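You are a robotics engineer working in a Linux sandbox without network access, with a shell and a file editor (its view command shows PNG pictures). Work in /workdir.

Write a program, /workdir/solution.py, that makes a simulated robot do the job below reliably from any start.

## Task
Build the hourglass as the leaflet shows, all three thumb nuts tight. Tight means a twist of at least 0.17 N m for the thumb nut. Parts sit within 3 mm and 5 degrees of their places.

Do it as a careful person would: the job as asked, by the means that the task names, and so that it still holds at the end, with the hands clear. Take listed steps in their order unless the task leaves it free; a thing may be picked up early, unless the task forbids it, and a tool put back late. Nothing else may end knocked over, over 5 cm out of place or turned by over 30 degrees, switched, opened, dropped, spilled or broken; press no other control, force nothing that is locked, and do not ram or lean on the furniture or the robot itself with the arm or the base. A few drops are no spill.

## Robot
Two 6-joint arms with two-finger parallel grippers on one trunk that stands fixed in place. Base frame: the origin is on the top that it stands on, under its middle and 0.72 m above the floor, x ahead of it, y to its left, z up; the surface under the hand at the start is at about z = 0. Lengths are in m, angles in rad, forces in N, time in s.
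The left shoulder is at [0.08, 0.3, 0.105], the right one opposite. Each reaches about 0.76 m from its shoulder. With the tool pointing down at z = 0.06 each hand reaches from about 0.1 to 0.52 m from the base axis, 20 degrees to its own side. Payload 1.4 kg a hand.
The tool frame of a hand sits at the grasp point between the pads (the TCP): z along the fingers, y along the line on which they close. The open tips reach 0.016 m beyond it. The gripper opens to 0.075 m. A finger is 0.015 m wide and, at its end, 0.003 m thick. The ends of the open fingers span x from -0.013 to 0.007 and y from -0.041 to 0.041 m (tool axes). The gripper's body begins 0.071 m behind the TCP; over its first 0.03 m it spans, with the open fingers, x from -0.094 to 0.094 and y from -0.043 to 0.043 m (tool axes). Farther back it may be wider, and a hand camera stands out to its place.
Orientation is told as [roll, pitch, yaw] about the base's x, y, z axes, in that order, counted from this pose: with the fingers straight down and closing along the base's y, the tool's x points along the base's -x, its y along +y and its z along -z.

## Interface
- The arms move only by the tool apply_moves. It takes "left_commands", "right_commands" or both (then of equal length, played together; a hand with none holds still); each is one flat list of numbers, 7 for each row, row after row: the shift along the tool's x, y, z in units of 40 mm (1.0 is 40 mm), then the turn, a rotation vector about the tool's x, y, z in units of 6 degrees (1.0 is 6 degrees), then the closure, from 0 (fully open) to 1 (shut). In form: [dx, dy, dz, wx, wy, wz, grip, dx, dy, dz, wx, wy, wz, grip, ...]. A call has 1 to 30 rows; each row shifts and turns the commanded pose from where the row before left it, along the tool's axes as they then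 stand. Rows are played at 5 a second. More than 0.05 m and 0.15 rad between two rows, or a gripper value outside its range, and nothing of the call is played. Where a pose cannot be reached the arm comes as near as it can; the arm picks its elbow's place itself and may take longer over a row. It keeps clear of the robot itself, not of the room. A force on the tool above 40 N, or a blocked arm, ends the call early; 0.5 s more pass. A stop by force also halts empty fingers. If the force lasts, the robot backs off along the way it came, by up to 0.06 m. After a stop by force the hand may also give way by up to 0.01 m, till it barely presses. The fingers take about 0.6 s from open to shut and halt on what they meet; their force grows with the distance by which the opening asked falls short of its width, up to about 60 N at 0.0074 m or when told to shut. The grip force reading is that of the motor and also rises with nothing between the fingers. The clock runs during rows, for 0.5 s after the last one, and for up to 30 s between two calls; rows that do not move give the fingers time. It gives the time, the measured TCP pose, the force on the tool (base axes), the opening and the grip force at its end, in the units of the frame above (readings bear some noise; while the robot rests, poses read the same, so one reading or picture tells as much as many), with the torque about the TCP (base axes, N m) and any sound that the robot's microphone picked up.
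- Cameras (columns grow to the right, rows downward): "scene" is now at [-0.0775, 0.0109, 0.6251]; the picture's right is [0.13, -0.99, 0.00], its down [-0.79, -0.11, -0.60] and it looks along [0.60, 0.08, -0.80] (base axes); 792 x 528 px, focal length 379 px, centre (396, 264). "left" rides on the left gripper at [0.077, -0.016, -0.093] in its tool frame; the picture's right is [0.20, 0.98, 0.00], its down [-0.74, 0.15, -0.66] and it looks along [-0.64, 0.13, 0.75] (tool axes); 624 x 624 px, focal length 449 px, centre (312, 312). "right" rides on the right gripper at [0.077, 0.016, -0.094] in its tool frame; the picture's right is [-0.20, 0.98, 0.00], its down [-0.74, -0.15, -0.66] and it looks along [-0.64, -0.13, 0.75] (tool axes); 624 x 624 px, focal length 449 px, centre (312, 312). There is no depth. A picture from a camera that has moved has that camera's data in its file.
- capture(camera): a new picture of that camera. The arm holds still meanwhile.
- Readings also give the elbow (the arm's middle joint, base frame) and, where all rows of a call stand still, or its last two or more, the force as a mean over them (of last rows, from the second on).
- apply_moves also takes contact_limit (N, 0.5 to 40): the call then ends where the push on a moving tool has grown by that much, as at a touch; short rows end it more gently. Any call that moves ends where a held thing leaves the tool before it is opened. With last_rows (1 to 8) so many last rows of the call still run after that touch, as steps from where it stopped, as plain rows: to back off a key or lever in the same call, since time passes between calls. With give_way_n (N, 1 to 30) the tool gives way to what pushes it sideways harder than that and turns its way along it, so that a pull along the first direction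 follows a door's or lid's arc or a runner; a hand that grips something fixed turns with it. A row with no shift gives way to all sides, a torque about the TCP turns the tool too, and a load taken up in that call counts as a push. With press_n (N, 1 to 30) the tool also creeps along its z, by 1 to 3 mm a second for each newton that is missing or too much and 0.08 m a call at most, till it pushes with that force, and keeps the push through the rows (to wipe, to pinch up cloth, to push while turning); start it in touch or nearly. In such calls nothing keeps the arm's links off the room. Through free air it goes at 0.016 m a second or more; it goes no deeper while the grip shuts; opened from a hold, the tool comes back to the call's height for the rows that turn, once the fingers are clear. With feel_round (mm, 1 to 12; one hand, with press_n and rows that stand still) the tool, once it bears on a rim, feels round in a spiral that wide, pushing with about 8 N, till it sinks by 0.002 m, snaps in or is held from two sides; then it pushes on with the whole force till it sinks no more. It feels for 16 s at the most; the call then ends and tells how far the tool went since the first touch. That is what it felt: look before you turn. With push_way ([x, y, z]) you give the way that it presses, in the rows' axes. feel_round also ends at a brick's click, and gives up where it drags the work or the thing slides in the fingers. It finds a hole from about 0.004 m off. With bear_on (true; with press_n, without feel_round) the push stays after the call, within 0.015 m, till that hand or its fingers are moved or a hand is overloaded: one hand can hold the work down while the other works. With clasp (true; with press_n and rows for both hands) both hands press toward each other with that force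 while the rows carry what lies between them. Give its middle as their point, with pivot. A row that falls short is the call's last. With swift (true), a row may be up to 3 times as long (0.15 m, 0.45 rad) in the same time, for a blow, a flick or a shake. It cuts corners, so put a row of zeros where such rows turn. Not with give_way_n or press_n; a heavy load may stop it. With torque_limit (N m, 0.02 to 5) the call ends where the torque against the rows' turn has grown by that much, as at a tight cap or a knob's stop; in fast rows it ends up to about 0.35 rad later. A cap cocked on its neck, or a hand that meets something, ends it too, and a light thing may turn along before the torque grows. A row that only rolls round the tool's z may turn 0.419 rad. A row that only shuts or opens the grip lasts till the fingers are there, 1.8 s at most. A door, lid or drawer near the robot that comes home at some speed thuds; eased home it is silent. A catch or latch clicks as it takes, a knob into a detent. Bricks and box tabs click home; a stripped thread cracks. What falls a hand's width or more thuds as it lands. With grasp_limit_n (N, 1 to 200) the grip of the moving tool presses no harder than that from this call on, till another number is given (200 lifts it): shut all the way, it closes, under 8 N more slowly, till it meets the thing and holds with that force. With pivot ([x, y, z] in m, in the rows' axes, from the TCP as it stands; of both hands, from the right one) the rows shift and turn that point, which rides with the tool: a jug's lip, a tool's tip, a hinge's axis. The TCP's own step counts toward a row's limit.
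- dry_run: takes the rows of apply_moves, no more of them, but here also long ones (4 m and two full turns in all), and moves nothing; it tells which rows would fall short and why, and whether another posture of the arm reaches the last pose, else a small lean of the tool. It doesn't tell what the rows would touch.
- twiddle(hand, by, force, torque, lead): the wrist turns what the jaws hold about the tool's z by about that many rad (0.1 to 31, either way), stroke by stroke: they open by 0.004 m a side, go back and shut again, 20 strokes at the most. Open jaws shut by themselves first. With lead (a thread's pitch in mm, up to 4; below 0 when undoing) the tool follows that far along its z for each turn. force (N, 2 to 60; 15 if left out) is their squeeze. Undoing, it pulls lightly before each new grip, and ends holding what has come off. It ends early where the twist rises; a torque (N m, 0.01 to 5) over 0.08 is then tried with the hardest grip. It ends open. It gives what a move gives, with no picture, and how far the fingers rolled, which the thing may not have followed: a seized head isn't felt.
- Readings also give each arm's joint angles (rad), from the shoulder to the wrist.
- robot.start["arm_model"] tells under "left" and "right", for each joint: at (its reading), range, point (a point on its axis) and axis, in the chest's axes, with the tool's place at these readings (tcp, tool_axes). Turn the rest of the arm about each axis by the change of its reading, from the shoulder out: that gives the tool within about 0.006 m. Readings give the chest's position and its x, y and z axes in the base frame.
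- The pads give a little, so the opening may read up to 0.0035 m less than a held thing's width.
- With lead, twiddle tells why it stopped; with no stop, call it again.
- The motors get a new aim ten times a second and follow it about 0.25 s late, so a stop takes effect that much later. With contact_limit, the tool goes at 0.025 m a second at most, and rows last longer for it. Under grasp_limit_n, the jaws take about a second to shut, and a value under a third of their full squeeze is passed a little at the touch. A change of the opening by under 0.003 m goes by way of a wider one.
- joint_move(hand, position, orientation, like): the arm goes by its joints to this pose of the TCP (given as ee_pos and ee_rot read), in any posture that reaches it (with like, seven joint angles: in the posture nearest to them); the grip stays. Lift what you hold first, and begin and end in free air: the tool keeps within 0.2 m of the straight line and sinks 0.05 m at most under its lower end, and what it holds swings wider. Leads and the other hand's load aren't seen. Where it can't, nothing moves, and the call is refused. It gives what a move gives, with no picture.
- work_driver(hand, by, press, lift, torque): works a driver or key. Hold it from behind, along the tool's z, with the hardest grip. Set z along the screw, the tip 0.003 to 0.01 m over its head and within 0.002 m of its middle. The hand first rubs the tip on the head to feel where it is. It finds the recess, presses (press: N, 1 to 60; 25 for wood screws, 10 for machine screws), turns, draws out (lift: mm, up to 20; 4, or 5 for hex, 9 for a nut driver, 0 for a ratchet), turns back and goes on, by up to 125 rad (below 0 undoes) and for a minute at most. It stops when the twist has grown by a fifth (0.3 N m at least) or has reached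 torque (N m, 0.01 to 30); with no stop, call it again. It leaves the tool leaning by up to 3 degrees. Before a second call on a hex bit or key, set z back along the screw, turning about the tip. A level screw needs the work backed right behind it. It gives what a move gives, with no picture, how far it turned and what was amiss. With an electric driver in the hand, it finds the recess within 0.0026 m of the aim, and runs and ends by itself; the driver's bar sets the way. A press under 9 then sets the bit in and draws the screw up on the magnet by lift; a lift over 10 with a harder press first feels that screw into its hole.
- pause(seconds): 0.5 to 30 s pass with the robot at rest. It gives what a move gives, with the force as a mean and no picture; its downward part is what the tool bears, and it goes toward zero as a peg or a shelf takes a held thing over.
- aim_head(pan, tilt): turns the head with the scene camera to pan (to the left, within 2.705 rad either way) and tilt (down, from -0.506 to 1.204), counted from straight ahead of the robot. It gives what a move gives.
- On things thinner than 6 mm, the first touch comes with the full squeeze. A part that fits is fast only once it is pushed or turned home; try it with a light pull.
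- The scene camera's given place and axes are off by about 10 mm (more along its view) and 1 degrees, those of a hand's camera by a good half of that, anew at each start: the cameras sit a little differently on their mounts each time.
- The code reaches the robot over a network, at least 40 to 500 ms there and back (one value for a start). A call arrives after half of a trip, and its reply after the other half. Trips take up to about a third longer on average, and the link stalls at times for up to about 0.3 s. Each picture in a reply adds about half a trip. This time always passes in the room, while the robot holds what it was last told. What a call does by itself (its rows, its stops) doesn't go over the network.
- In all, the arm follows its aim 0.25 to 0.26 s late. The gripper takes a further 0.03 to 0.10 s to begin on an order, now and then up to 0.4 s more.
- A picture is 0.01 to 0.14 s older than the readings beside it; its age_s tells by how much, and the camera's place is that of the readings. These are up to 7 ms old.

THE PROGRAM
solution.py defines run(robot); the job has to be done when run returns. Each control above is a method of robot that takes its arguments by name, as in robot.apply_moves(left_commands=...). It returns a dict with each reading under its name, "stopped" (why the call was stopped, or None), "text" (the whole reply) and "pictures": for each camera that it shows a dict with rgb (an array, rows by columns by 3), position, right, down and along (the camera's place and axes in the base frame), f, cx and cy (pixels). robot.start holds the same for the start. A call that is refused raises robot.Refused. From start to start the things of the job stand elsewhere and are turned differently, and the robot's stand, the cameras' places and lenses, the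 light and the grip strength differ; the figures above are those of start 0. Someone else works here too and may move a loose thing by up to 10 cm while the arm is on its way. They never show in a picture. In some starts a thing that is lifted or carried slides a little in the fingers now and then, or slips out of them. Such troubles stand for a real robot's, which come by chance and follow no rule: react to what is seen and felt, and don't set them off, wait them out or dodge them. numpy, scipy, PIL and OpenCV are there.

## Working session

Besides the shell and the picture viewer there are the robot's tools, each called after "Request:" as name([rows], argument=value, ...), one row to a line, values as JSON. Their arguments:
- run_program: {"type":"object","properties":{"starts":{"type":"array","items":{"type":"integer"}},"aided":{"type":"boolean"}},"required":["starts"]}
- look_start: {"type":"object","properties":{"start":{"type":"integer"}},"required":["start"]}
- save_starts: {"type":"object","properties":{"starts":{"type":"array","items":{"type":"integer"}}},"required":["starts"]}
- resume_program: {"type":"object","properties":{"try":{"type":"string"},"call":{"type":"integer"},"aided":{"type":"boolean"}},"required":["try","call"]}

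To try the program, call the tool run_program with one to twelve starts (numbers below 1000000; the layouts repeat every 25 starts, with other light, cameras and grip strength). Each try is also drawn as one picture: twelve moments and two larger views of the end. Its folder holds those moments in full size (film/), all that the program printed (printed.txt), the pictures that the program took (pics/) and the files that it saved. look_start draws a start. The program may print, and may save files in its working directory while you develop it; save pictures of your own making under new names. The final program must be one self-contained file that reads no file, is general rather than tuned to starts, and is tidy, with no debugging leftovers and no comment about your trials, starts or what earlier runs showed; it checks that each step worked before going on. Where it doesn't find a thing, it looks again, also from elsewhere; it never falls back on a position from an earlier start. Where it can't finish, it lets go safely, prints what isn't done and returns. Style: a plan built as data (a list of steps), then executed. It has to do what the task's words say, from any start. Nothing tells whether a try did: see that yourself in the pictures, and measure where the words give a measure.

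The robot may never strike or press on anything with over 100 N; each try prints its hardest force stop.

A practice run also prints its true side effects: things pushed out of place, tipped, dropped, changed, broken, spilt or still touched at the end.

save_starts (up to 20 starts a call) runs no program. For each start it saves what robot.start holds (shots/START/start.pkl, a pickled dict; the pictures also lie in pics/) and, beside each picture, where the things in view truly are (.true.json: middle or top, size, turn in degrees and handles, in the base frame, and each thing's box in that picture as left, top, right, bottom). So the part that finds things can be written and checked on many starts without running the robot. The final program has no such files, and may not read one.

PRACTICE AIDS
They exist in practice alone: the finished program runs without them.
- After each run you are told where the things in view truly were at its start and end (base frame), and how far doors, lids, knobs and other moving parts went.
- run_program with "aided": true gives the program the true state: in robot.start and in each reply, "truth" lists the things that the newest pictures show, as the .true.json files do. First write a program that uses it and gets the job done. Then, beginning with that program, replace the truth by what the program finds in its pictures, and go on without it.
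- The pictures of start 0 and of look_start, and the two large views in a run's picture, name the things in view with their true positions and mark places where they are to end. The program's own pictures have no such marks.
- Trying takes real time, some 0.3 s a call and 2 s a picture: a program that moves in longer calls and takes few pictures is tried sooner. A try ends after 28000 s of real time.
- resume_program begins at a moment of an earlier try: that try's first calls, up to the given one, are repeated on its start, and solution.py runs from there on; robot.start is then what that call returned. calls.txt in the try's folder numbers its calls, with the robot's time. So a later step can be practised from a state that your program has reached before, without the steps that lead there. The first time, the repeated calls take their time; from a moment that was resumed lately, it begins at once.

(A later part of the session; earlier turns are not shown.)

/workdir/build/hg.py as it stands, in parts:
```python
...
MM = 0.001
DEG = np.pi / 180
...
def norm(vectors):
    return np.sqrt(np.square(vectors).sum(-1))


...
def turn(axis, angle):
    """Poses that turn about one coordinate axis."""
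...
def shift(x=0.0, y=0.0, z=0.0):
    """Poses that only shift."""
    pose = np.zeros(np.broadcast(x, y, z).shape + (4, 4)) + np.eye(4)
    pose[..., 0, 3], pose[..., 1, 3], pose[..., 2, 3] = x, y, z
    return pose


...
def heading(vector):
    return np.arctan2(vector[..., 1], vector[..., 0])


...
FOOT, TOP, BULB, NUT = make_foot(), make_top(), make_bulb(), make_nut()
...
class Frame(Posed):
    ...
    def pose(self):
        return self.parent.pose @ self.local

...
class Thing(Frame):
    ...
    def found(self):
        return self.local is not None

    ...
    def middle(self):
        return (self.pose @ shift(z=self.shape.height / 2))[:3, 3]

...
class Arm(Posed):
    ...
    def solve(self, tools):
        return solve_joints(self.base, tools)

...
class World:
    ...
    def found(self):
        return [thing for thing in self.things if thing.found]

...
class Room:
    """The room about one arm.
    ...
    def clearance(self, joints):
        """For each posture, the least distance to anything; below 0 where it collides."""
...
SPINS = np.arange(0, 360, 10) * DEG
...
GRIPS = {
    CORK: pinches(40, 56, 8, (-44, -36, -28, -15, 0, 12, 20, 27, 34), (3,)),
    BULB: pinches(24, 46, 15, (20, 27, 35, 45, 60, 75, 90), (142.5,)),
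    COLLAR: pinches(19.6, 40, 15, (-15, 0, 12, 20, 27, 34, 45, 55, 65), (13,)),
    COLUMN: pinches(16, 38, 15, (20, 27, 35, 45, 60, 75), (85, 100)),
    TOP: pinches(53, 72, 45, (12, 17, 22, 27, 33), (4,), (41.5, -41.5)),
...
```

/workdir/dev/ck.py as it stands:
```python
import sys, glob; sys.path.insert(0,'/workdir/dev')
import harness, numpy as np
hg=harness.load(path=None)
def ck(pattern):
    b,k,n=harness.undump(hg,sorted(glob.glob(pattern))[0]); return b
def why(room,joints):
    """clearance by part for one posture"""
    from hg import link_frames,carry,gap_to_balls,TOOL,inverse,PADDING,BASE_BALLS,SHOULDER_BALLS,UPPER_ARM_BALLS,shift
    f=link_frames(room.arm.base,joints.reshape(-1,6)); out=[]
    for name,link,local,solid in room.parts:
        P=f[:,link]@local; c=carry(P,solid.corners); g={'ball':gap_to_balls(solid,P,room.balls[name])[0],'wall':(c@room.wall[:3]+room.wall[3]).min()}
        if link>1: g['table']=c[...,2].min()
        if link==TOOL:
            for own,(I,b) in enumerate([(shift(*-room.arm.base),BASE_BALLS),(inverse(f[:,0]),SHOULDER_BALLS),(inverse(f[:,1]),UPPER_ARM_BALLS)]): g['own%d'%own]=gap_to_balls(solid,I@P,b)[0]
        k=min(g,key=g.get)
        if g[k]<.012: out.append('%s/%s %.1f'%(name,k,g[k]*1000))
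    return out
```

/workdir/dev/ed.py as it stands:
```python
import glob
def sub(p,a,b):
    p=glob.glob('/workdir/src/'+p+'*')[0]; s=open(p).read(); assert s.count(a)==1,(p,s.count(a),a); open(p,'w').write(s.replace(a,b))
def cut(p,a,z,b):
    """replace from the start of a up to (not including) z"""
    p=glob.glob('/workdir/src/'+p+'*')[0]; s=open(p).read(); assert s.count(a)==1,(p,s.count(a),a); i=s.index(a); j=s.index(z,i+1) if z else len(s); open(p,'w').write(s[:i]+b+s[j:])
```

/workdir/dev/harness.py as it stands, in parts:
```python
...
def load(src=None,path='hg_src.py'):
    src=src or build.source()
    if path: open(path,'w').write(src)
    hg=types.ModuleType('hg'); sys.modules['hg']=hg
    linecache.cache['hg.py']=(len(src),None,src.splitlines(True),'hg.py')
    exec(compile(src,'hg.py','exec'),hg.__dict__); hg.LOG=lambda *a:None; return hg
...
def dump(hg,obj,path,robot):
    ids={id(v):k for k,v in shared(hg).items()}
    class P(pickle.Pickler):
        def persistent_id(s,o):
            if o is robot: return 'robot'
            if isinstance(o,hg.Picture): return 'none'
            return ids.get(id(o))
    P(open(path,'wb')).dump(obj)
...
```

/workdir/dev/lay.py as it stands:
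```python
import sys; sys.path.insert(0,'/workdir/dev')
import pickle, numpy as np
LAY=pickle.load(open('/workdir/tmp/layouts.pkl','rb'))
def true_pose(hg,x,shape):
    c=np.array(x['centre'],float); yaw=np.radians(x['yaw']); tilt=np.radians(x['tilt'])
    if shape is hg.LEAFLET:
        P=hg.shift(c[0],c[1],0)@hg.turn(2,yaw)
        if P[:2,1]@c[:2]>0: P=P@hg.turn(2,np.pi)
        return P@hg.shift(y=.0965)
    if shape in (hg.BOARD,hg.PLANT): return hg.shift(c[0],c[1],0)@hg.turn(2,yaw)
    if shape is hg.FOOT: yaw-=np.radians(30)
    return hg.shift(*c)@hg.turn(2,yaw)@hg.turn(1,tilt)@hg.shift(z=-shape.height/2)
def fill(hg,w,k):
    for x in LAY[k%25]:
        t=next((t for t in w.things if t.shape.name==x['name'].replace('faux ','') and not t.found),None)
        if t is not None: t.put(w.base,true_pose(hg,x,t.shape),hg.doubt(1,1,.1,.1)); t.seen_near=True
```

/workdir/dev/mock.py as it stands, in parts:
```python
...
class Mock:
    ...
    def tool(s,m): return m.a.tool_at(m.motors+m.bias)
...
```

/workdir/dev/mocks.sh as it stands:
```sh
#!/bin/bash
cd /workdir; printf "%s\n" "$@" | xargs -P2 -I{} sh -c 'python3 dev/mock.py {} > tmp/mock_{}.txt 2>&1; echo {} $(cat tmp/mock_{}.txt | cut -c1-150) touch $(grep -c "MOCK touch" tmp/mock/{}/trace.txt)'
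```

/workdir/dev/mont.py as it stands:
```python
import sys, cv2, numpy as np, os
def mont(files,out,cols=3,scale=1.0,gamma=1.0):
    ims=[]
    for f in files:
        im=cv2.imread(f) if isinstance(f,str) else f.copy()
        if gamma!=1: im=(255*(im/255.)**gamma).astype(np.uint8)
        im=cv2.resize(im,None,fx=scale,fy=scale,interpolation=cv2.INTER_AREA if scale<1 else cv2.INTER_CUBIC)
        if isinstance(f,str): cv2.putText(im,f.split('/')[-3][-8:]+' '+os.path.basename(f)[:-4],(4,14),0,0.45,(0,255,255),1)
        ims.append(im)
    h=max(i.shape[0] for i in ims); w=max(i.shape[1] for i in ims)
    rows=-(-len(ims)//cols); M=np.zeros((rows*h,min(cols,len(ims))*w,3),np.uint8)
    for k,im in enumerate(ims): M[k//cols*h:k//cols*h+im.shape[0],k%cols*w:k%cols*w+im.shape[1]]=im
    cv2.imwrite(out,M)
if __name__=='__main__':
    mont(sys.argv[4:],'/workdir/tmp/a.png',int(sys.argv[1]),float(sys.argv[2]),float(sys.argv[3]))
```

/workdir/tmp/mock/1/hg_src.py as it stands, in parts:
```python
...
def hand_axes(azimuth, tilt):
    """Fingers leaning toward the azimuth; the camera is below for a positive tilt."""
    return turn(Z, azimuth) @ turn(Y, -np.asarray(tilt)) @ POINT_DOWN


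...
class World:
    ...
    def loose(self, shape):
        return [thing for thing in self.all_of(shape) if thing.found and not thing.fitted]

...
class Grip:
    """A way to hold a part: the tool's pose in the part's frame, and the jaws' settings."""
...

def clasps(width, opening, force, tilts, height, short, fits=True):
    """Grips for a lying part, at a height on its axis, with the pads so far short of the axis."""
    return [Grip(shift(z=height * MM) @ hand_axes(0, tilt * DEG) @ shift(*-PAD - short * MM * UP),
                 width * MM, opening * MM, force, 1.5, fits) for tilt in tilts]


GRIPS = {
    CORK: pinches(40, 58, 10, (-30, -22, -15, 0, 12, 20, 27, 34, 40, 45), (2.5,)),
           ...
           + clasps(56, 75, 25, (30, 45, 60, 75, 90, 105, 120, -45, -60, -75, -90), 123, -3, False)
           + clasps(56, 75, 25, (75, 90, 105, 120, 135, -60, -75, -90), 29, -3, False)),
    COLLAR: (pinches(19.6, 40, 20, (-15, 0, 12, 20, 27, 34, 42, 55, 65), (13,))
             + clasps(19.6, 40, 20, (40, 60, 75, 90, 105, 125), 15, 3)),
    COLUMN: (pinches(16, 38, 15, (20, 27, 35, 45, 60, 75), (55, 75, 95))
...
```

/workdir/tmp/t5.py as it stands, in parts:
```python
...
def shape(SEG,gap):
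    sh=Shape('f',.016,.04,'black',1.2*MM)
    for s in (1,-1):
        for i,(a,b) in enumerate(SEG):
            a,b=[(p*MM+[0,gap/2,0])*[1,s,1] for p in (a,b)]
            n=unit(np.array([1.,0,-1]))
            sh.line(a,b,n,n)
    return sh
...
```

View /workdir/tmp/a.png

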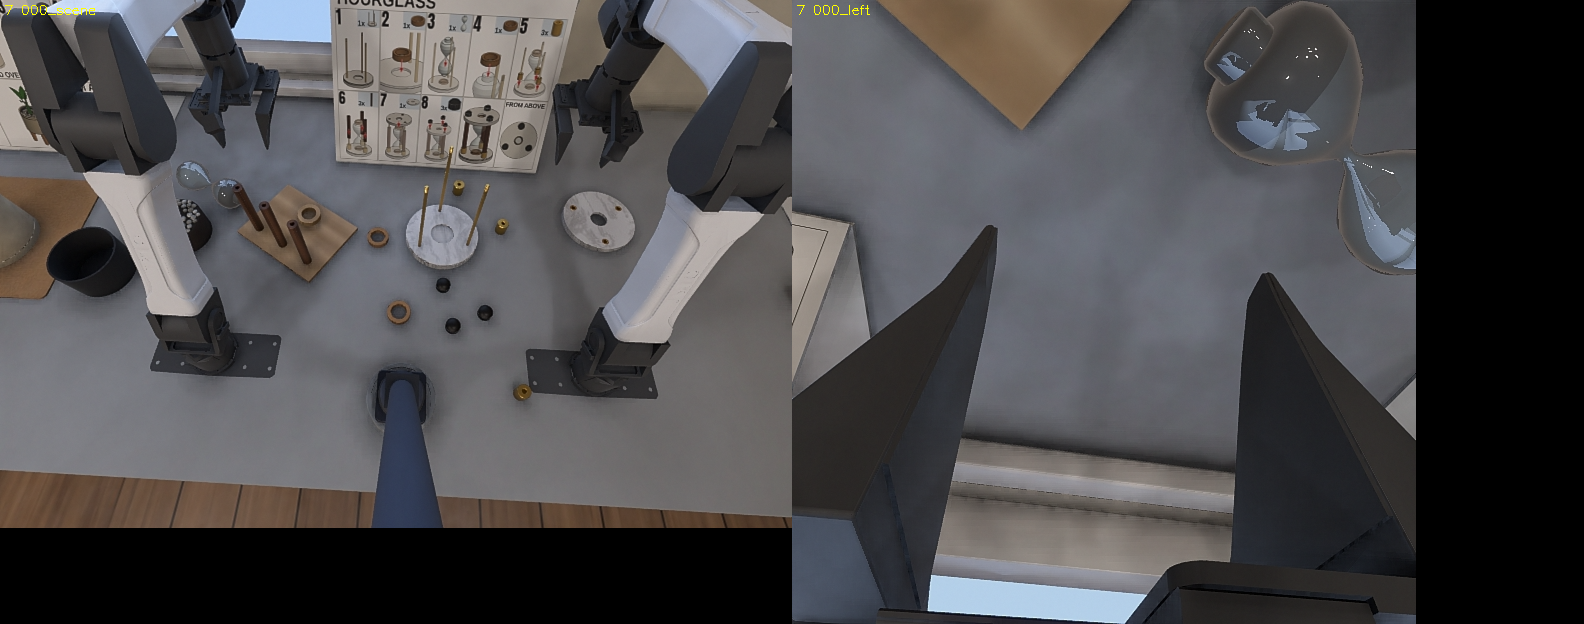

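```bash
cd /workdir; python3 dev/mont.py 2 1 1 shots/8/pics/*scene.png shots/12/pics/*scene.png shots/17/pics/*scene.png shots/4/pics/*scene.png; cat shots/7/pics/000_scene.true.json | python3 -c "
import json,sys
d=json.load(sys.stdin)
for x in (d if isinstance(d,list) else d.get('things',d)):
    if 'bulb' in str(x) or 'plant' in str(x): print(x)"; cat tmp/m1.txt
```

```text
{'name': 'glass bulb', 'centre': [0.381, 0.39, 0.027], 'size': [0.057, 0.054, 0.152], 'yaw': 155.0, 'tilt': 90, 'foot_top_z': [0.0, 0.054], 'box': [176, 161, 245, 209]}
{'name': 'faux plant', 'centre': [0.275, 0.421, 0.105], 'size': [0.102, 0.14, 0.21], 'yaw': -90.0, 'tilt': 0, 'foot_top_z': [0.0, 0.21], 'box': [176, 198, 213, 252]}
```

View /workdir/tmp/a.png

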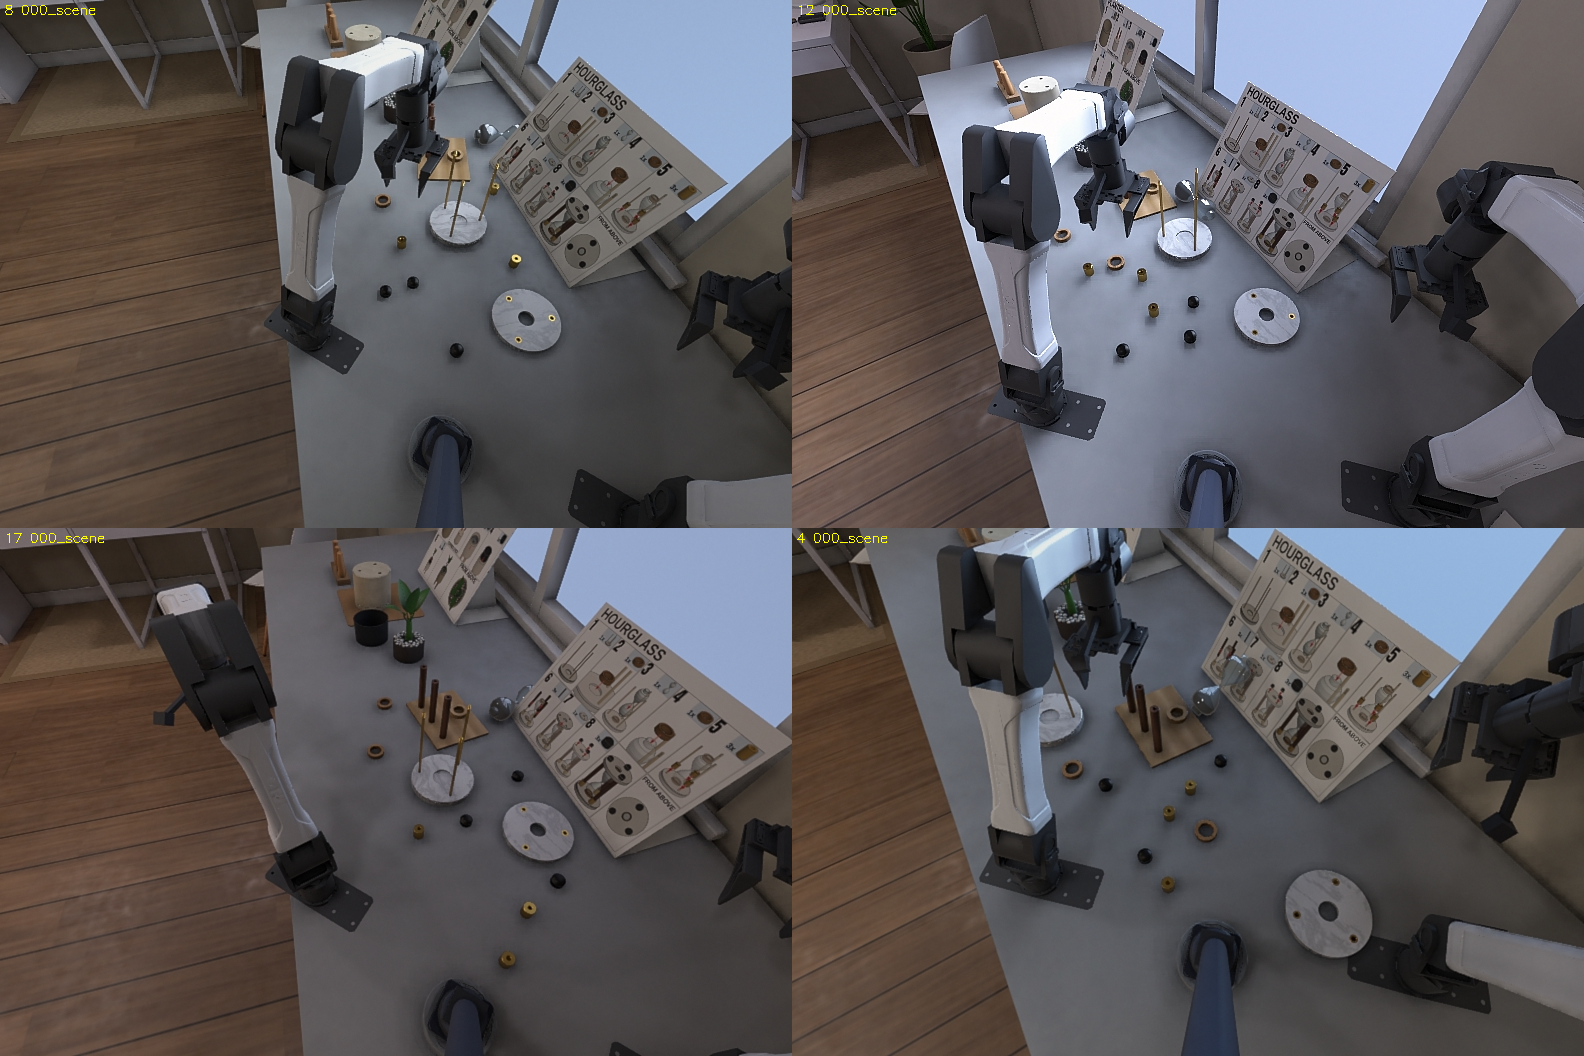

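```bash
cd /workdir; sed -i 's/hg.turn(2,yaw)@hg.turn(1,tilt)@/hg.turn(2,yaw)@hg.turn(0,tilt)@/' dev/lay.py; sleep 100; cat tmp/m1.txt; timeout 470 dev/mocks.sh 7 4 12 17
```

```text
7 Stopped: no glass bulb can be taken as it lies. Not done: stand the bulb in the ring; put the other cork ring on the bulb; put a collar on rod 1; put step 3 calls 132 t 202 cpu 62 retries 3 touch 0
12 Stopped: no glass bulb can be taken as it lies. Not done: stand the bulb in the ring; put the other cork ring on the bulb; put a collar on rod 1; put step 3 calls 117 t 180 cpu 51 retries 3 touch 0
4 The hourglass is built. step 17 calls 1136 t 1759 cpu 233 retries 0 touch 0
17 The hourglass is built. step 17 calls 1103 t 1837 cpu 209 retries 0 touch 0
```

```bash
cd /workdir; cat tmp/m1.txt; cat > dev/whypick.py <<'E'
import sys; sys.path.insert(0,'/workdir/dev')
from ck import *
from hg import *
b=ck(sys.argv[1]); w=b.world; part=w.bulb
print('bulb',part.middle,part.pose[:3,2],[(t.shape.name,t.middle.round(3)) for t in w.found() if t is not part and norm(t.middle-part.middle)<.22])
for arm in w.arms.values():
    if norm(part.middle-arm.base)>.8: continue
    for gi,grip in enumerate(GRIPS[BULB]):
        spins=heading(part.pose[2])+np.r_[0,180]*DEG
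        for s,G in zip(spins,part.pose@turn(Z,spins)@grip.tool):
            if G[2,2]>0: continue
            room=Room(w,arm,grip.opening,touched=[part]); J,sp=arm.solve(shift(z=[0,.06])@G)
            print(arm.side,gi,'h %.0f'%(grip.tool[2,3]*1000),'dir',G[:3,2].round(2),'spare %.2f'%sp.min(),J[0].round(2) if sp.min()<.03 else why(room,J[0])+why(room,J[1]))
E
python3 dev/whypick.py 'tmp/mock/7/ck/*_3.pkl'; python3 dev/whypick.py 'tmp/mock/12/ck/*_3.pkl'
```

```text
1 The hourglass is built. step 17 calls 1076 t 1828 cpu 214 retries 0 touch 0
20 The hourglass is built. step 17 calls 1118 t 1742 cpu 220 retries 0 touch 0
bulb [0.381 0.391 0.027] [ 0.425  0.905 -0.   ] [('parts board', array([0.299, 0.209, 0.004])), ('plant', array([0.275, 0.422, 0.105])), ('walnut column', array([0.298, 0.281, 0.067])), ('walnut column', array([0.266, 0.23 , 0.067]))]
left 0 h 159 dir [-0.4  -0.85 -0.34] spare -2.88 [ 0.64  1.62  0.24  2.46  0.46 -0.18]
left 1 h 159 dir [-0.38 -0.81 -0.45] spare -2.66 [ 0.64  1.57  0.24  2.38  0.44 -0.24]
left 2 h 159 dir [-0.35 -0.74 -0.57] spare -2.32 [ 0.63  1.51  0.24  2.29  0.4  -0.3 ]
left 3 h 158 dir [-0.3  -0.64 -0.71] spare -1.76 [ 0.62  1.44  0.24  2.18  0.35 -0.38]
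left 4 h 156 dir [-0.21 -0.45 -0.87] spare -0.68 [ 0.59  1.31  0.29  1.99  0.26 -0.48]
left 5 h 153 dir [-0.11 -0.23 -0.97] spare -0.22 [ 0.55  0.87  1.02  1.48  0.14 -0.57]
left 6 h 128 dir [-0.37 -0.78 -0.5 ] spare -1.39 [ 0.61  1.55  0.24  2.33  0.45 -0.28]
left 7 h 128 dir [-0.3  -0.64 -0.71] spare -0.77 [ 0.59  1.44  0.24  2.17  0.37 -0.4 ]
left 8 h 126 dir [-0.21 -0.45 -0.87] spare -0.44 [ 0.56  1.02  0.87  1.7   0.28 -0.51]
left 9 h 125 dir [-0.11 -0.23 -0.97] spare -0.09 [ 0.51  0.76  1.23  1.37  0.15 -0.6 ]
left 10 h 124 dir [-0. -0. -1.] spare 0.19 ['palm/ball 3.8', 'finger/ball 4.2', 'palm/ball 3.8', 'finger/ball -9.3']
left 11 h 122 dir [ 0.11  0.23 -0.97] spare 0.45 ['palm/ball -14.9', 'finger/ball -8.0', 'palm/ball -9.2', 'tip/ball 11.1', 'finger/ball -22.3']
left 12 h 120 dir [ 0.21  0.45 -0.87] spare 0.69 ['link/ball -8.4', 'palm/ball -13.2', 'palm/ball 2.8', 'finger/ball -5.8', 'palm/ball -16.6', 'tip/ball 11.2', 'finger/ball -36.1']
left 13 h 127 dir [-0.3  -0.64 -0.71] spare -0.65 [0.51 0.93 0.98 1.92 0.42 2.68]
left 14 h 126 dir [-0.21 -0.45 -0.87] spare -0.50 [0.45 0.67 1.32 1.57 0.32 2.53]
left 15 h 124 dir [-0.11 -0.23 -0.97] spare -0.37 [0.37 0.46 1.61 1.27 0.18 2.4 ]
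left 16 h 122 dir [-0. -0. -1.] spare -0.26 [0.28 0.3  1.85 0.99 0.   2.29]
left 17 h 31 dir [-0.11 -0.23 -0.97] spare 0.12 ['link/ball -3.7', 'palm/ball -16.6', 'palm/ball 6.1', 'finger/ball -14.2', 'palm/ball -16.6', 'palm/ball 0.2', 'tip/ball -1.4', 'finger/ball -36.1']
left 18 h 30 dir [-0. -0. -1.] spare 0.29 ['link/ball -19.5', 'palm/ball -16.6', 'palm/ball -6.0', 'finger/ball -16.7', 'palm/ball -16.6', 'palm/ball 2.0', 'tip/ball -5.4', 'finger/ball -36.1']
left 19 h 28 dir [ 0.11  0.23 -0.97] spare 0.45 ['link/ball -8.9', 'palm/ball -16.6', 'palm/ball -5.6', 'finger/ball -25.2', 'palm/ball -16.6', 'palm/ball 9.0', 'tip/ball -12.5', 'finger/ball -36.1']
left 20 h 26 dir [ 0.21  0.45 -0.87] spare 0.58 ['link/ball 8.1', 'palm/ball -16.6', 'palm/ball 4.6', 'finger/ball -36.1', 'palm/ball -10.0', 'tip/ball -16.5', 'finger/ball -30.9']
left 21 h 25 dir [ 0.3   0.64 -0.71] spare 0.70 ['palm/ball -16.6', 'palm/ball 10.4', 'finger/ball -36.1', 'palm/ball 1.4', 'tip/ball -10.8', 'finger/ball -24.8']
left 22 h 32 dir [-0.21 -0.45 -0.87] spare -0.33 [0.28 0.39 1.74 1.37 0.39 2.36]
left 23 h 30 dir [-0.11 -0.23 -0.97] spare -0.16 [0.16 0.23 1.93 1.14 0.22 2.19]
left 24 h 28 dir [-0. -0. -1.] spare -0.01 [0.03 0.11 2.09 0.95 0.   2.04]
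right 0 h 159 dir [-0.4  -0.85 -0.34] spare -32.69 [ 1.13  1.6   0.24  2.52 -0.    0.  ]
right 1 h 159 dir [-0.38 -0.81 -0.45] spare -32.23 [ 1.13  1.58  0.24  2.43 -0.    0.  ]
right 2 h 159 dir [-0.35 -0.74 -0.57] spare -31.43 [ 1.13  1.54  0.24  2.32 -0.    0.  ]
right 3 h 158 dir [-0.3  -0.64 -0.71] spare -30.04 [ 1.13  1.51  0.24  2.18 -0.    0.  ]
right 4 h 156 dir [-0.21 -0.45 -0.87] spare -27.22 [ 1.13  1.45  0.24  1.97 -0.    0.  ]
right 5 h 153 dir [-0.11 -0.23 -0.97] spare -23.69 [ 1.13  1.41  0.24  1.76 -0.    0.  ]
right 6 h 128 dir [-0.37 -0.78 -0.5 ] spare -29.54 [ 1.13  1.56  0.24  2.38 -0.    0.  ]
right 7 h 128 dir [-0.3  -0.64 -0.71] spare -27.70 [ 1.13  1.51  0.24  2.18 -0.    0.  ]
right 8 h 126 dir [-0.21 -0.45 -0.87] spare -25.04 [ 1.13  1.45  0.24  1.97 -0.    0.  ]
right 9 h 125 dir [-0.11 -0.23 -0.97] spare -21.74 [ 1.13  1.41  0.24  1.76 -0.    0.  ]
right 10 h 124 dir [-0. -0. -1.] spare -18.03 [ 1.14  1.37  0.24  1.53 -0.    0.  ]
right 11 h 122 dir [ 0.11  0.23 -0.97] spare -14.17 [1.14 1.35 0.24 1.29 0.   0.  ]
right 12 h 120 dir [ 0.21  0.45 -0.87] spare -10.41 [1.14 1.35 0.24 1.03 0.   0.  ]
right 13 h 127 dir [-0.3  -0.64 -0.71] spare -23.89 [ 1.13  1.43  0.24  2.25 -0.   -3.14]
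right 14 h 126 dir [-0.21 -0.45 -0.87] spare -20.41 [ 1.14  1.39  0.24  2.03 -0.   -3.14]
right 15 h 124 dir [-0.11 -0.23 -0.97] spare -16.62 [ 1.14  1.36  0.24  1.8  -0.   -3.14]
right 16 h 122 dir [-0. -0. -1.] spare -12.76 [ 1.14  1.35  0.24  1.55 -0.   -3.14]
right 17 h 31 dir [-0.11 -0.23 -0.97] spare -15.75 [ 1.14  1.39  0.24  1.78 -0.    0.  ]
right 18 h 30 dir [-0. -0. -1.] spare -12.49 [ 1.14  1.35  0.24  1.55 -0.    0.  ]
right 19 h 28 dir [ 0.11  0.23 -0.97] spare -9.08 [1.14 1.32 0.24 1.32 0.   0.  ]
right 20 h 26 dir [ 0.21  0.45 -0.87] spare -5.77 [1.14 1.32 0.24 1.06 0.   0.  ]
right 21 h 25 dir [ 0.3   0.64 -0.71] spare -2.79 [1.14 1.34 0.24 0.77 0.   0.  ]
right 22 h 32 dir [-0.21 -0.45 -0.87] spare -14.58 [ 1.14  1.37  0.24  2.05 -0.   -3.14]
right 23 h 30 dir [-0.11 -0.23 -0.97] spare -11.24 [ 1.14  1.34  0.24  1.83 -0.   -3.14]
right 24 h 28 dir [-0. -0. -1.] spare -7.84 [ 1.14  1.32  0.24  1.58 -0.   -3.14]
bulb [0.63  0.163 0.027] [0.681 0.732 0.001] [('marble foot', array([0.503, 0.16 , 0.092])), ('leaflet', array([0.554, 0.032, 0.133])), ('parts board', array([0.646, 0.321, 0.004])), ('walnut column', array([0.621, 0.352, 0.067])), ('walnut column', array([0.574, 0.315, 0.067])), ('cork ring', array([0.503, 0.159, 0.019]))]
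left 0 h 159 dir [-0.64 -0.69 -0.34] spare -13.56 [ 0.07  1.6   0.24  2.4   0.7  -0.31]
left 1 h 159 dir [-0.61 -0.65 -0.45] spare -13.21 [ 0.06  1.57  0.24  2.29  0.66 -0.41]
left 2 h 159 dir [-0.56 -0.6  -0.57] spare -12.68 [ 0.06  1.52  0.24  2.18  0.6  -0.5 ]
left 3 h 158 dir [-0.48 -0.52 -0.71] spare -11.86 [ 0.04  1.47  0.24  2.05  0.52 -0.61]
left 4 h 156 dir [-0.34 -0.37 -0.87] spare -10.40 [ 0.01  1.4   0.24  1.88  0.37 -0.74]
left 5 h 153 dir [-0.18 -0.19 -0.97] spare -8.75 [-0.03  1.35  0.24  1.73  0.19 -0.83]
left 6 h 128 dir [-0.59 -0.63 -0.5 ] spare -11.71 [ 0.03  1.55  0.24  2.24  0.66 -0.47]
left 7 h 128 dir [-0.48 -0.52 -0.71] spare -10.60 [ 0.01  1.47  0.24  2.03  0.54 -0.64]
left 8 h 126 dir [-0.34 -0.37 -0.87] spare -9.27 [-0.02  1.4   0.24  1.87  0.38 -0.77]
left 9 h 125 dir [-0.18 -0.19 -0.97] spare -7.78 [-0.06  1.35  0.24  1.72  0.2  -0.86]
left 10 h 124 dir [ 0.  0. -1.] spare -6.22 [-0.11  1.3   0.24  1.6  -0.   -0.93]
left 11 h 122 dir [ 0.18  0.19 -0.97] spare -4.65 [-0.17  1.28  0.24  1.47 -0.22 -0.98]
left 12 h 120 dir [ 0.34  0.37 -0.87] spare -3.09 [-0.24  1.28  0.24  1.35 -0.45 -0.99]
left 13 h 127 dir [-0.48 -0.52 -0.71] spare -9.06 [-0.06  1.37  0.24  2.1   0.57  2.44]
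left 14 h 126 dir [-0.34 -0.37 -0.87] spare -7.37 [-0.11  1.32  0.24  1.91  0.41  2.28]
left 15 h 124 dir [-0.18 -0.19 -0.97] spare -5.67 [-0.17  1.29  0.24  1.76  0.22  2.17]
left 16 h 122 dir [ 0.  0. -1.] spare -4.06 [-0.23  1.28  0.24  1.62 -0.    2.09]
left 17 h 31 dir [-0.18 -0.19 -0.97] spare -5.09 [-0.18  1.33  0.24  1.72  0.22 -0.98]
left 18 h 30 dir [ 0.  0. -1.] spare -3.95 [-0.24  1.28  0.24  1.62 -0.   -1.06]
left 19 h 28 dir [ 0.18  0.19 -0.97] spare -2.83 [-0.31  1.26  0.24  1.53 -0.24 -1.12]
left 20 h 26 dir [ 0.34  0.37 -0.87] spare -1.74 [-0.39  1.26  0.24  1.44 -0.49 -1.16]
left 21 h 25 dir [ 0.48  0.52 -0.71] spare -0.71 [-0.46  1.18  0.45  1.24 -0.75 -1.18]
left 22 h 32 dir [-0.34 -0.37 -0.87] spare -4.83 [-0.24  1.3   0.24  1.88  0.45  2.15]
left 23 h 30 dir [-0.18 -0.19 -0.97] spare -3.57 [-0.31  1.27  0.24  1.75  0.24  2.03]
left 24 h 28 dir [ 0.  0. -1.] spare -2.40 [-0.38  1.26  0.24  1.64 -0.    1.94]
right 0 h 159 dir [-0.64 -0.69 -0.34] spare -30.39 [ 0.72  1.6   0.24  2.52  0.1  -0.04]
right 1 h 159 dir [-0.61 -0.65 -0.45] spare -29.94 [ 0.72  1.57  0.24  2.42  0.09 -0.05]
right 2 h 159 dir [-0.56 -0.6  -0.57] spare -29.17 [ 0.72  1.54  0.24  2.32  0.09 -0.06]
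right 3 h 158 dir [-0.48 -0.52 -0.71] spare -27.83 [ 0.72  1.5   0.24  2.18  0.07 -0.08]
right 4 h 156 dir [-0.34 -0.37 -0.87] spare -25.11 [ 0.71  1.45  0.24  1.97  0.05 -0.09]
right 5 h 153 dir [-0.18 -0.19 -0.97] spare -21.72 [ 0.71  1.4   0.24  1.76  0.03 -0.11]
right 6 h 128 dir [-0.59 -0.63 -0.5 ] spare -27.35 [ 0.71  1.56  0.24  2.38  0.09 -0.05]
right 7 h 128 dir [-0.48 -0.52 -0.71] spare -25.56 [ 0.71  1.5   0.24  2.18  0.08 -0.08]
right 8 h 126 dir [-0.34 -0.37 -0.87] spare -23.00 [ 0.71  1.45  0.24  1.97  0.06 -0.1 ]
right 9 h 125 dir [-0.18 -0.19 -0.97] spare -19.84 [ 0.7   1.4   0.24  1.76  0.03 -0.11]
right 10 h 124 dir [ 0.  0. -1.] spare -16.29 [ 0.7   1.36  0.24  1.54 -0.   -0.12]
right 11 h 122 dir [ 0.18  0.19 -0.97] spare -12.60 [ 0.69  1.34  0.24  1.3  -0.03 -0.13]
right 12 h 120 dir [ 0.34  0.37 -0.87] spare -9.00 [ 0.68  1.34  0.24  1.04 -0.07 -0.12]
right 13 h 127 dir [-0.48 -0.52 -0.71] spare -21.91 [0.7  1.43 0.24 2.25 0.08 3.06]
right 14 h 126 dir [-0.34 -0.37 -0.87] spare -18.58 [0.7  1.39 0.24 2.03 0.06 3.03]
right 15 h 124 dir [-0.18 -0.19 -0.97] spare -14.94 [0.69 1.36 0.24 1.81 0.03 3.02]
right 16 h 122 dir [ 0.  0. -1.] spare -11.25 [ 0.68  1.34  0.24  1.56 -0.    3.  ]
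right 17 h 31 dir [-0.18 -0.19 -0.97] spare -14.10 [ 0.69  1.38  0.24  1.78  0.03 -0.13]
right 18 h 30 dir [ 0.  0. -1.] spare -10.99 [ 0.68  1.34  0.24  1.56 -0.   -0.14]
right 19 h 28 dir [ 0.18  0.19 -0.97] spare -7.75 [ 0.67  1.31  0.24  1.33 -0.04 -0.14]
right 20 h 26 dir [ 0.34  0.37 -0.87] spare -4.60 [ 0.66  1.31  0.24  1.08 -0.08 -0.14]
right 21 h 25 dir [ 0.48  0.52 -0.71] spare -1.76 [ 0.65  1.33  0.24  0.79 -0.12 -0.12]
right 22 h 32 dir [-0.34 -0.37 -0.87] spare -12.99 [0.68 1.36 0.24 2.06 0.07 3.02]
right 23 h 30 dir [-0.18 -0.19 -0.97] spare -9.80 [0.67 1.33 0.24 1.83 0.04 3.  ]
right 24 h 28 dir [ 0.  0. -1.] spare -6.57 [ 0.66  1.31  0.24  1.59 -0.    2.98]
```

```bash
cd /workdir; python3 - <<'E'
import sys; sys.path.insert(0,'/workdir/dev')
from ed import *
cut('85','def clasps(','GRIPS = {','''def clasps(width, opening, force, tilts, height, short, fits=True, skews=(0,)):
    """Grips for a lying part, at a height on its axis, with the pads so far short of the axis."""
    return [Grip(shift(z=height * MM) @ hand_axes(0, tilt * DEG) @ turn(Z, askew * DEG)
                 @ shift(*-PAD - short * MM * UP),
                 width * MM, opening * MM, force, 1.5 + abs(askew) / 12, fits)
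            for tilt, askew in itertools.product(tilts, skews)]


''')
sub('85','''           + clasps(56, 75, 25, (75, 90, 105, 120, 135, -60, -75, -90), 29, -3, False)),''','''           + clasps(56, 75, 25, (75, 90, 105, 120, 135, -60, -75, -90), 29, -3, False)
           + clasps(56, 75, 25, (60, 75, 90, 105, 120, -75, -90, -105), 123, -3, False, (-25, 25))
           + clasps(56, 75, 25, (60, 75, 90, 105, 120, -75, -90, -105), 29, -3, False, (-25, 25))),''')
import pickle, numpy as np
L=pickle.load(open('tmp/layouts.pkl','rb'))
for k in range(25):
    b=[x for x in L[k] if x['name']=='glass bulb']; bo=[x for x in L[k] if x['name']=='parts board']
    if b and b[0]['tilt']>5:
        b=b[0]; a=np.radians(b['yaw']-90); d=np.array([np.cos(a),np.sin(a)])
        away=(np.array(b['centre'])-(bo[0]['centre'] if bo else [x for x in L[k] if 'column' in x['name']][1]['centre']))[:2]
        print(k,b['centre'],b['yaw'],round(d@away,3))
        if d@away<0: b['yaw']+=180
pickle.dump(L,open('tmp/layouts.pkl','wb'))
E
timeout 570 dev/mocks.sh 7 12 11 23
```

```text
4 [0.511, 0.091, 0.055] 20.0 0.127
7 [0.381, 0.39, 0.027] 155.0 0.199
8 [0.816, 0.199, 0.027] 31.0 0.176
11 [0.554, 0.388, 0.027] -69.0 0.014
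12 [0.63, 0.162, 0.027] 137.0 -0.126
17 [0.695, 0.166, 0.027] -119.0 -0.207
23 [0.626, 0.161, 0.027] -39.0 0.125
12 Stopped: no glass bulb can be taken as it lies. Not done: stand the bulb in the ring; put the other cork ring on the bulb; put a collar on rod 1; put step 3 calls 117 t 178 cpu 41 retries 3 touch 0
7 Stopped: no brass collar can be taken as it lies. Not done: put a collar on rod 3; put a column on rod 1; put a column on rod 2; put a column on rod 3 step 7 calls 303 t 435 cpu 102 retries 3 touch 0
11 The hourglass is built. step 17 calls 1191 t 1990 cpu 261 retries 0 touch 0
23 The hourglass is built. step 17 calls 1166 t 1981 cpu 238 retries 0 touch 0
```

```bash
cd /workdir; cat > dev/whypick.py <<'E'
import sys; sys.path.insert(0,'/workdir/dev')
from ck import *
from hg import *
b=ck(sys.argv[1]); w=b.world; shape=getattr(hg,sys.argv[2]); part=w.loose(shape)[0]
print(part.middle,part.pose[:3,2],[(t.shape.name[-6:],t.middle[:2].round(3)) for t in w.found() if t is not part and norm(t.middle-part.middle)<.2])
out=[]
for arm in w.arms.values():
    if norm(part.middle-arm.base)>.8: continue
    for gi,grip in enumerate(GRIPS[shape]):
        spins=SPINS if abs(part.pose[2,2])>.9 else heading(part.pose[2])+np.r_[0,20,-20,180,160,200]*DEG
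        room=Room(w,arm,grip.opening,touched=[part])
        G=part.pose@turn(Z,spins)@grip.tool; J,sp=arm.solve(shift(z=[0,.06])@G[:,None]); c=room.clearance(J)
        for i in range(len(G)):
            if G[i,2,2]<0: out.append((min(c[i].min()*1000,sp[i].min()*100-3),arm.side,gi,'h %.0f'%(grip.tool[2,3]*1000),G[i,:3,2].round(2),'spare %.2f'%sp[i].min(),J[i],room))
for o in sorted(out,key=lambda o:-o[0])[:7]: print('%.1f'%o[0],*o[1:6],o[6][0].round(2),why(o[7],o[6][0]),why(o[7],o[6][1]))
E
python3 dev/whypick.py 'tmp/mock/7/ck/*_7.pkl' COLLAR; python3 dev/whypick.py 'tmp/mock/12/ck/*_3.pkl' BULB
```

```text
[ 0.022 -0.184  0.013] [-0. -0.  1.] [('mb nut', array([ 0.151, -0.137])), ('mb nut', array([ 0.125, -0.082]))]
-6.5 right 0 h 30 [ 0.22 -0.13 -0.97] spare 0.17 [ 2.19 -0.11  2.4   1.09  0.11 -0.41] ['camera/own2 -1.5', 'tip/own0 -5.6', 'finger/own0 6.5', 'tip/own0 6.5'] []
-7.1 right 1 h 29 [ 0.  0. -1.] spare 0.25 [ 2.12 -0.42  2.54  1.02  0.   -0.67] ['camera/own1 2.4', 'tip/own0 -7.1', 'finger/own0 -5.4', 'tip/own0 11.8'] []
-8.1 right 2 h 30 [-0.2   0.07 -0.98] spare 0.27 [ 1.93 -0.61  2.61  1.01 -0.16 -0.85] ['palm/own1 3.9', 'camera/own1 3.7', 'camera/own1 8.5', 'tip/own0 -8.1', 'finger/own0 -8.1', 'tip/own0 11.1', 'finger/own0 11.1'] ['finger/own1 12.0']
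-8.9 right 0 h 30 [ 0.24 -0.09 -0.97] spare 0.17 [ 2.26 -0.15  2.43  1.09  0.13 -0.51] ['camera/own1 10.8', 'tip/own0 -8.9', 'finger/own0 3.5', 'tip/own0 10.5'] []
-9.7 right 3 h 30 [-0.32  0.12 -0.94] spare 0.27 [ 1.76 -0.71  2.64  1.02 -0.3  -1.  ] ['palm/own1 -4.9', 'camera/own1 6.2', 'camera/own1 7.0', 'tip/own0 -9.7', 'finger/own0 -9.7', 'tip/own0 9.9', 'finger/own0 9.9'] ['finger/own1 8.9']
-11.7 right 0 h 30 [ 0.2  -0.17 -0.97] spare 0.16 [ 2.12 -0.09  2.38  1.1   0.08 -0.31] ['link/ball 7.0', 'link/ball 1.9', 'camera/own2 -6.7', 'camera/own2 10.4', 'tip/own0 -3.7', 'finger/own0 8.1', 'tip/own0 1.1'] ['link/ball 1.9', 'camera/own2 4.7']
-12.0 right 1 h 29 [ 0.  0. -1.] spare 0.23 [ 2.16 -0.44  2.55  1.03  0.   -0.81] ['tip/own0 -12.0', 'finger/own0 -8.9'] ['finger/own1 11.4']
[0.63  0.163 0.027] [-0.68  -0.733 -0.001] [('e foot', array([0.503, 0.16 ])), ('eaflet', array([0.554, 0.032])), (' board', array([0.646, 0.321])), ('column', array([0.621, 0.352])), ('column', array([0.574, 0.315])), ('k ring', array([0.503, 0.16 ]))]
-8.1 left 25 h 126 [ 0.56  0.17 -0.81] spare 0.63 [-0.51  0.86  1.18  0.64 -0.43  1.38] ['palm/ball 7.3', 'camera/ball 4.8', 'tip/ball 7.3', 'finger/ball -8.1', 'tip/ball -6.3', 'finger/ball -3.3'] ['tip/ball -0.5', 'finger/ball -1.2']
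-9.0 left 4 h 156 [ 0.56  0.17 -0.81] spare 0.25 [-0.57  0.77  1.36  0.57 -0.45  1.76] ['camera/ball 1.3', 'camera/ball -4.0', 'tip/ball 10.6', 'finger/ball 8.6', 'tip/ball 0.6', 'finger/ball 3.8'] ['tip/ball 11.7', 'finger/ball 11.1']
-10.2 left 27 h 125 [ 0.42 -0.03 -0.91] spare 0.51 [-0.43  0.86  1.06  0.8  -0.14  1.44] ['palm/ball -1.8', 'camera/ball -5.2', 'tip/ball 5.2', 'finger/ball 6.1', 'tip/ball -5.4', 'finger/ball -5.1'] ['palm/ball -1.5', 'camera/ball 11.5', 'tip/ball -0.9', 'finger/ball -5.0']
-12.3 left 9 h 125 [ 0.42 -0.03 -0.91] spare 0.14 [-0.43  0.78  1.23  0.71 -0.14  1.88] ['link/ball 1.9', 'palm/ball -8.2', 'palm/ball 1.7', 'camera/ball -7.3', 'tip/ball 1.1', 'finger/ball 9.8', 'tip/ball -7.1', 'finger/ball -6.0'] ['palm/ball -8.4', 'camera/ball 11.9', 'tip/ball -3.4', 'finger/ball -6.1']
-12.4 left 5 h 153 [ 0.42 -0.03 -0.91] spare 0.19 [-0.48  0.75  1.29  0.7  -0.16  1.83] ['link/ball -2.6', 'palm/ball 11.7', 'camera/ball -7.4', 'tip/ball 11.5', 'tip/ball 1.3', 'finger/ball 4.6'] ['tip/ball 8.0', 'finger/ball 4.6']
-13.2 left 8 h 126 [ 0.56  0.17 -0.81] spare 0.20 [-0.51  0.8   1.33  0.55 -0.43  1.82] ['link/ball 6.0', 'link/ball 8.0', 'palm/ball 8.6', 'camera/ball -8.2', 'tip/ball -0.9', 'finger/ball -2.0', 'tip/ball -7.6', 'finger/ball -6.0'] ['palm/ball 8.6', 'tip/ball -2.1', 'finger/ball -6.3']
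-13.3 left 3 h 158 [ 0.66  0.35 -0.66] spare 0.30 [-0.63  0.85  1.36  0.47 -0.74  1.72] ['palm/ball -3.2', 'camera/ball 9.3', 'tip/ball 8.0', 'finger/ball -13.3', 'tip/ball -0.1', 'finger/table -6.5'] []
```

```bash
cd /workdir; cat > tmp/bf.py <<'E'
import sys; sys.path.insert(0,'/workdir/dev')
from ck import *
from hg import *
b=ck(sys.argv[1]); w=b.world; part=w.bulb; arm=w.arms['left']; out=[]
spins=heading(part.pose[2])+(np.arange(-40,41,10)[:,None]+[0,180]).ravel()*DEG
for h,wd,op,sh in ((123,56,70,-3),(29,56,70,-3),(146.5,24,40,0),(5.5,24,40,0)):
  room=Room(w,arm,op*MM,touched=[part])
  for tilt in range(-150,151,15):
    for sk in (-25,-12,0,12,25) if wd>30 else (0,):
        g=clasps(wd,op,25,(tilt,),h,sh,False,(sk,))[0]
        G=part.pose@turn(Z,spins)@g.tool; J,sp=arm.solve(shift(z=[0,.03,.06])@G[:,None]); ok=(sp.min(1)>.03)&(G[:,2,2]<0)
        if not ok.any(): continue
        c=room.clearance(J[ok])
        for i,k in enumerate(np.nonzero(ok)[0]): out.append((c[i].min()*1000,h,tilt,sk,np.degrees(spins[k]-spins[8]).round(),G[k,:3,2].round(2),'yz %.2f spare %.2f'%(G[k,2,1],sp[k].min()),J[k],room))
for o in sorted(out,key=lambda o:-o[0])[:14]: print('%.1f'%o[0],*o[1:7],why(o[8],o[7][0]))
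print(w.leaflet.pose[:3,3],w.leaflet.pose[:3,0])
E
python3 tmp/bf.py 'tmp/mock/12/ck/*_3.pkl'; python3 - <<'E'
import cv2
im=cv2.imread('/workdir/shots/12/pics/000_scene.png')[130:290,290:480]
cv2.imwrite('/workdir/tmp/a.png',cv2.resize(im,None,fx=5,fy=5,interpolation=cv2.INTER_CUBIC))
E
```

```text
2.8 146.5 60 0 210.0 [ 0.66  0.07 -0.75] yz 0.50 spare 0.26 ['palm/ball 11.2', 'camera/ball 11.2', 'tip/ball 2.8', 'finger/ball 3.4']
0.2 123 -105 12 40.0 [ 0.28 -0.61 -0.74] yz -0.67 spare 0.15 ['tip/table -6.4', 'finger/ball 0.2', 'tip/ball 11.9']
0.0 29 -60 -12 20.0 [ 0.56  0.17 -0.81] yz -0.43 spare 0.22 ['tip/table -0.1', 'finger/ball 11.7', 'tip/ball 7.9']
-0.9 29 -60 -25 20.0 [ 0.56  0.17 -0.81] yz -0.51 spare 0.59 ['tip/table -2.3', 'finger/ball 11.8', 'tip/ball 11.4']
-1.0 29 90 -12 210.0 [ 0.37 -0.34 -0.87] yz 0.49 spare 0.13 ['tip/ball 10.0', 'tip/ball -1.0', 'finger/ball 10.7']
-1.6 5.5 -75 0 40.0 [ 0.63 -0.23 -0.74] yz -0.64 spare 0.75 ['link/ball 4.9', 'palm/ball 11.0', 'palm/ball 10.3', 'camera/ball 3.8', 'tip/table 5.8']
-1.7 29 90 -25 220.0 [ 0.47 -0.44 -0.77] yz 0.58 spare 0.38 ['palm/ball 7.5', 'camera/ball 3.7', 'tip/table -4.6', 'finger/ball 4.4']
-1.7 29 -60 -12 30.0 [ 0.66  0.07 -0.75] yz -0.58 spare 0.84 ['link/ball 9.4', 'camera/ball 3.3', 'tip/table -4.6', 'finger/ball 6.4', 'tip/ball 11.2']
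-2.3 123 -90 12 40.0 [ 0.47 -0.44 -0.77] yz -0.63 spare 0.87 ['link/ball 3.7', 'palm/ball 3.4', 'camera/ball 5.3', 'camera/ball 7.2', 'tip/table -5.5', 'finger/ball -2.1']
-2.5 29 90 -12 220.0 [ 0.47 -0.44 -0.77] yz 0.63 spare 0.16 ['link/ball 7.4', 'camera/ball 6.7', 'tip/table -5.4', 'finger/ball 2.7']
-2.5 123 -105 0 40.0 [ 0.28 -0.61 -0.74] yz -0.64 spare 0.39 ['camera/ball 7.2', 'tip/table -6.4', 'finger/ball -2.4', 'tip/ball 11.9']
-2.8 29 -75 -25 30.0 [ 0.53 -0.14 -0.84] yz -0.55 spare 0.62 ['link/ball 8.8', 'palm/ball 11.3', 'tip/ball -2.8', 'finger/ball 8.5']
-2.8 29 -75 -12 30.0 [ 0.53 -0.14 -0.84] yz -0.54 spare 0.26 ['camera/ball 9.5', 'camera/ball 2.2', 'tip/table -2.5', 'finger/ball 9.0', 'tip/ball 8.7']
-3.2 5.5 -60 0 30.0 [ 0.66  0.07 -0.75] yz -0.50 spare 0.78 ['camera/ball 7.6', 'camera/ball 1.8', 'tip/table 7.5']
[0.554 0.032 0.   ] [0.706 0.708 0.   ]
```

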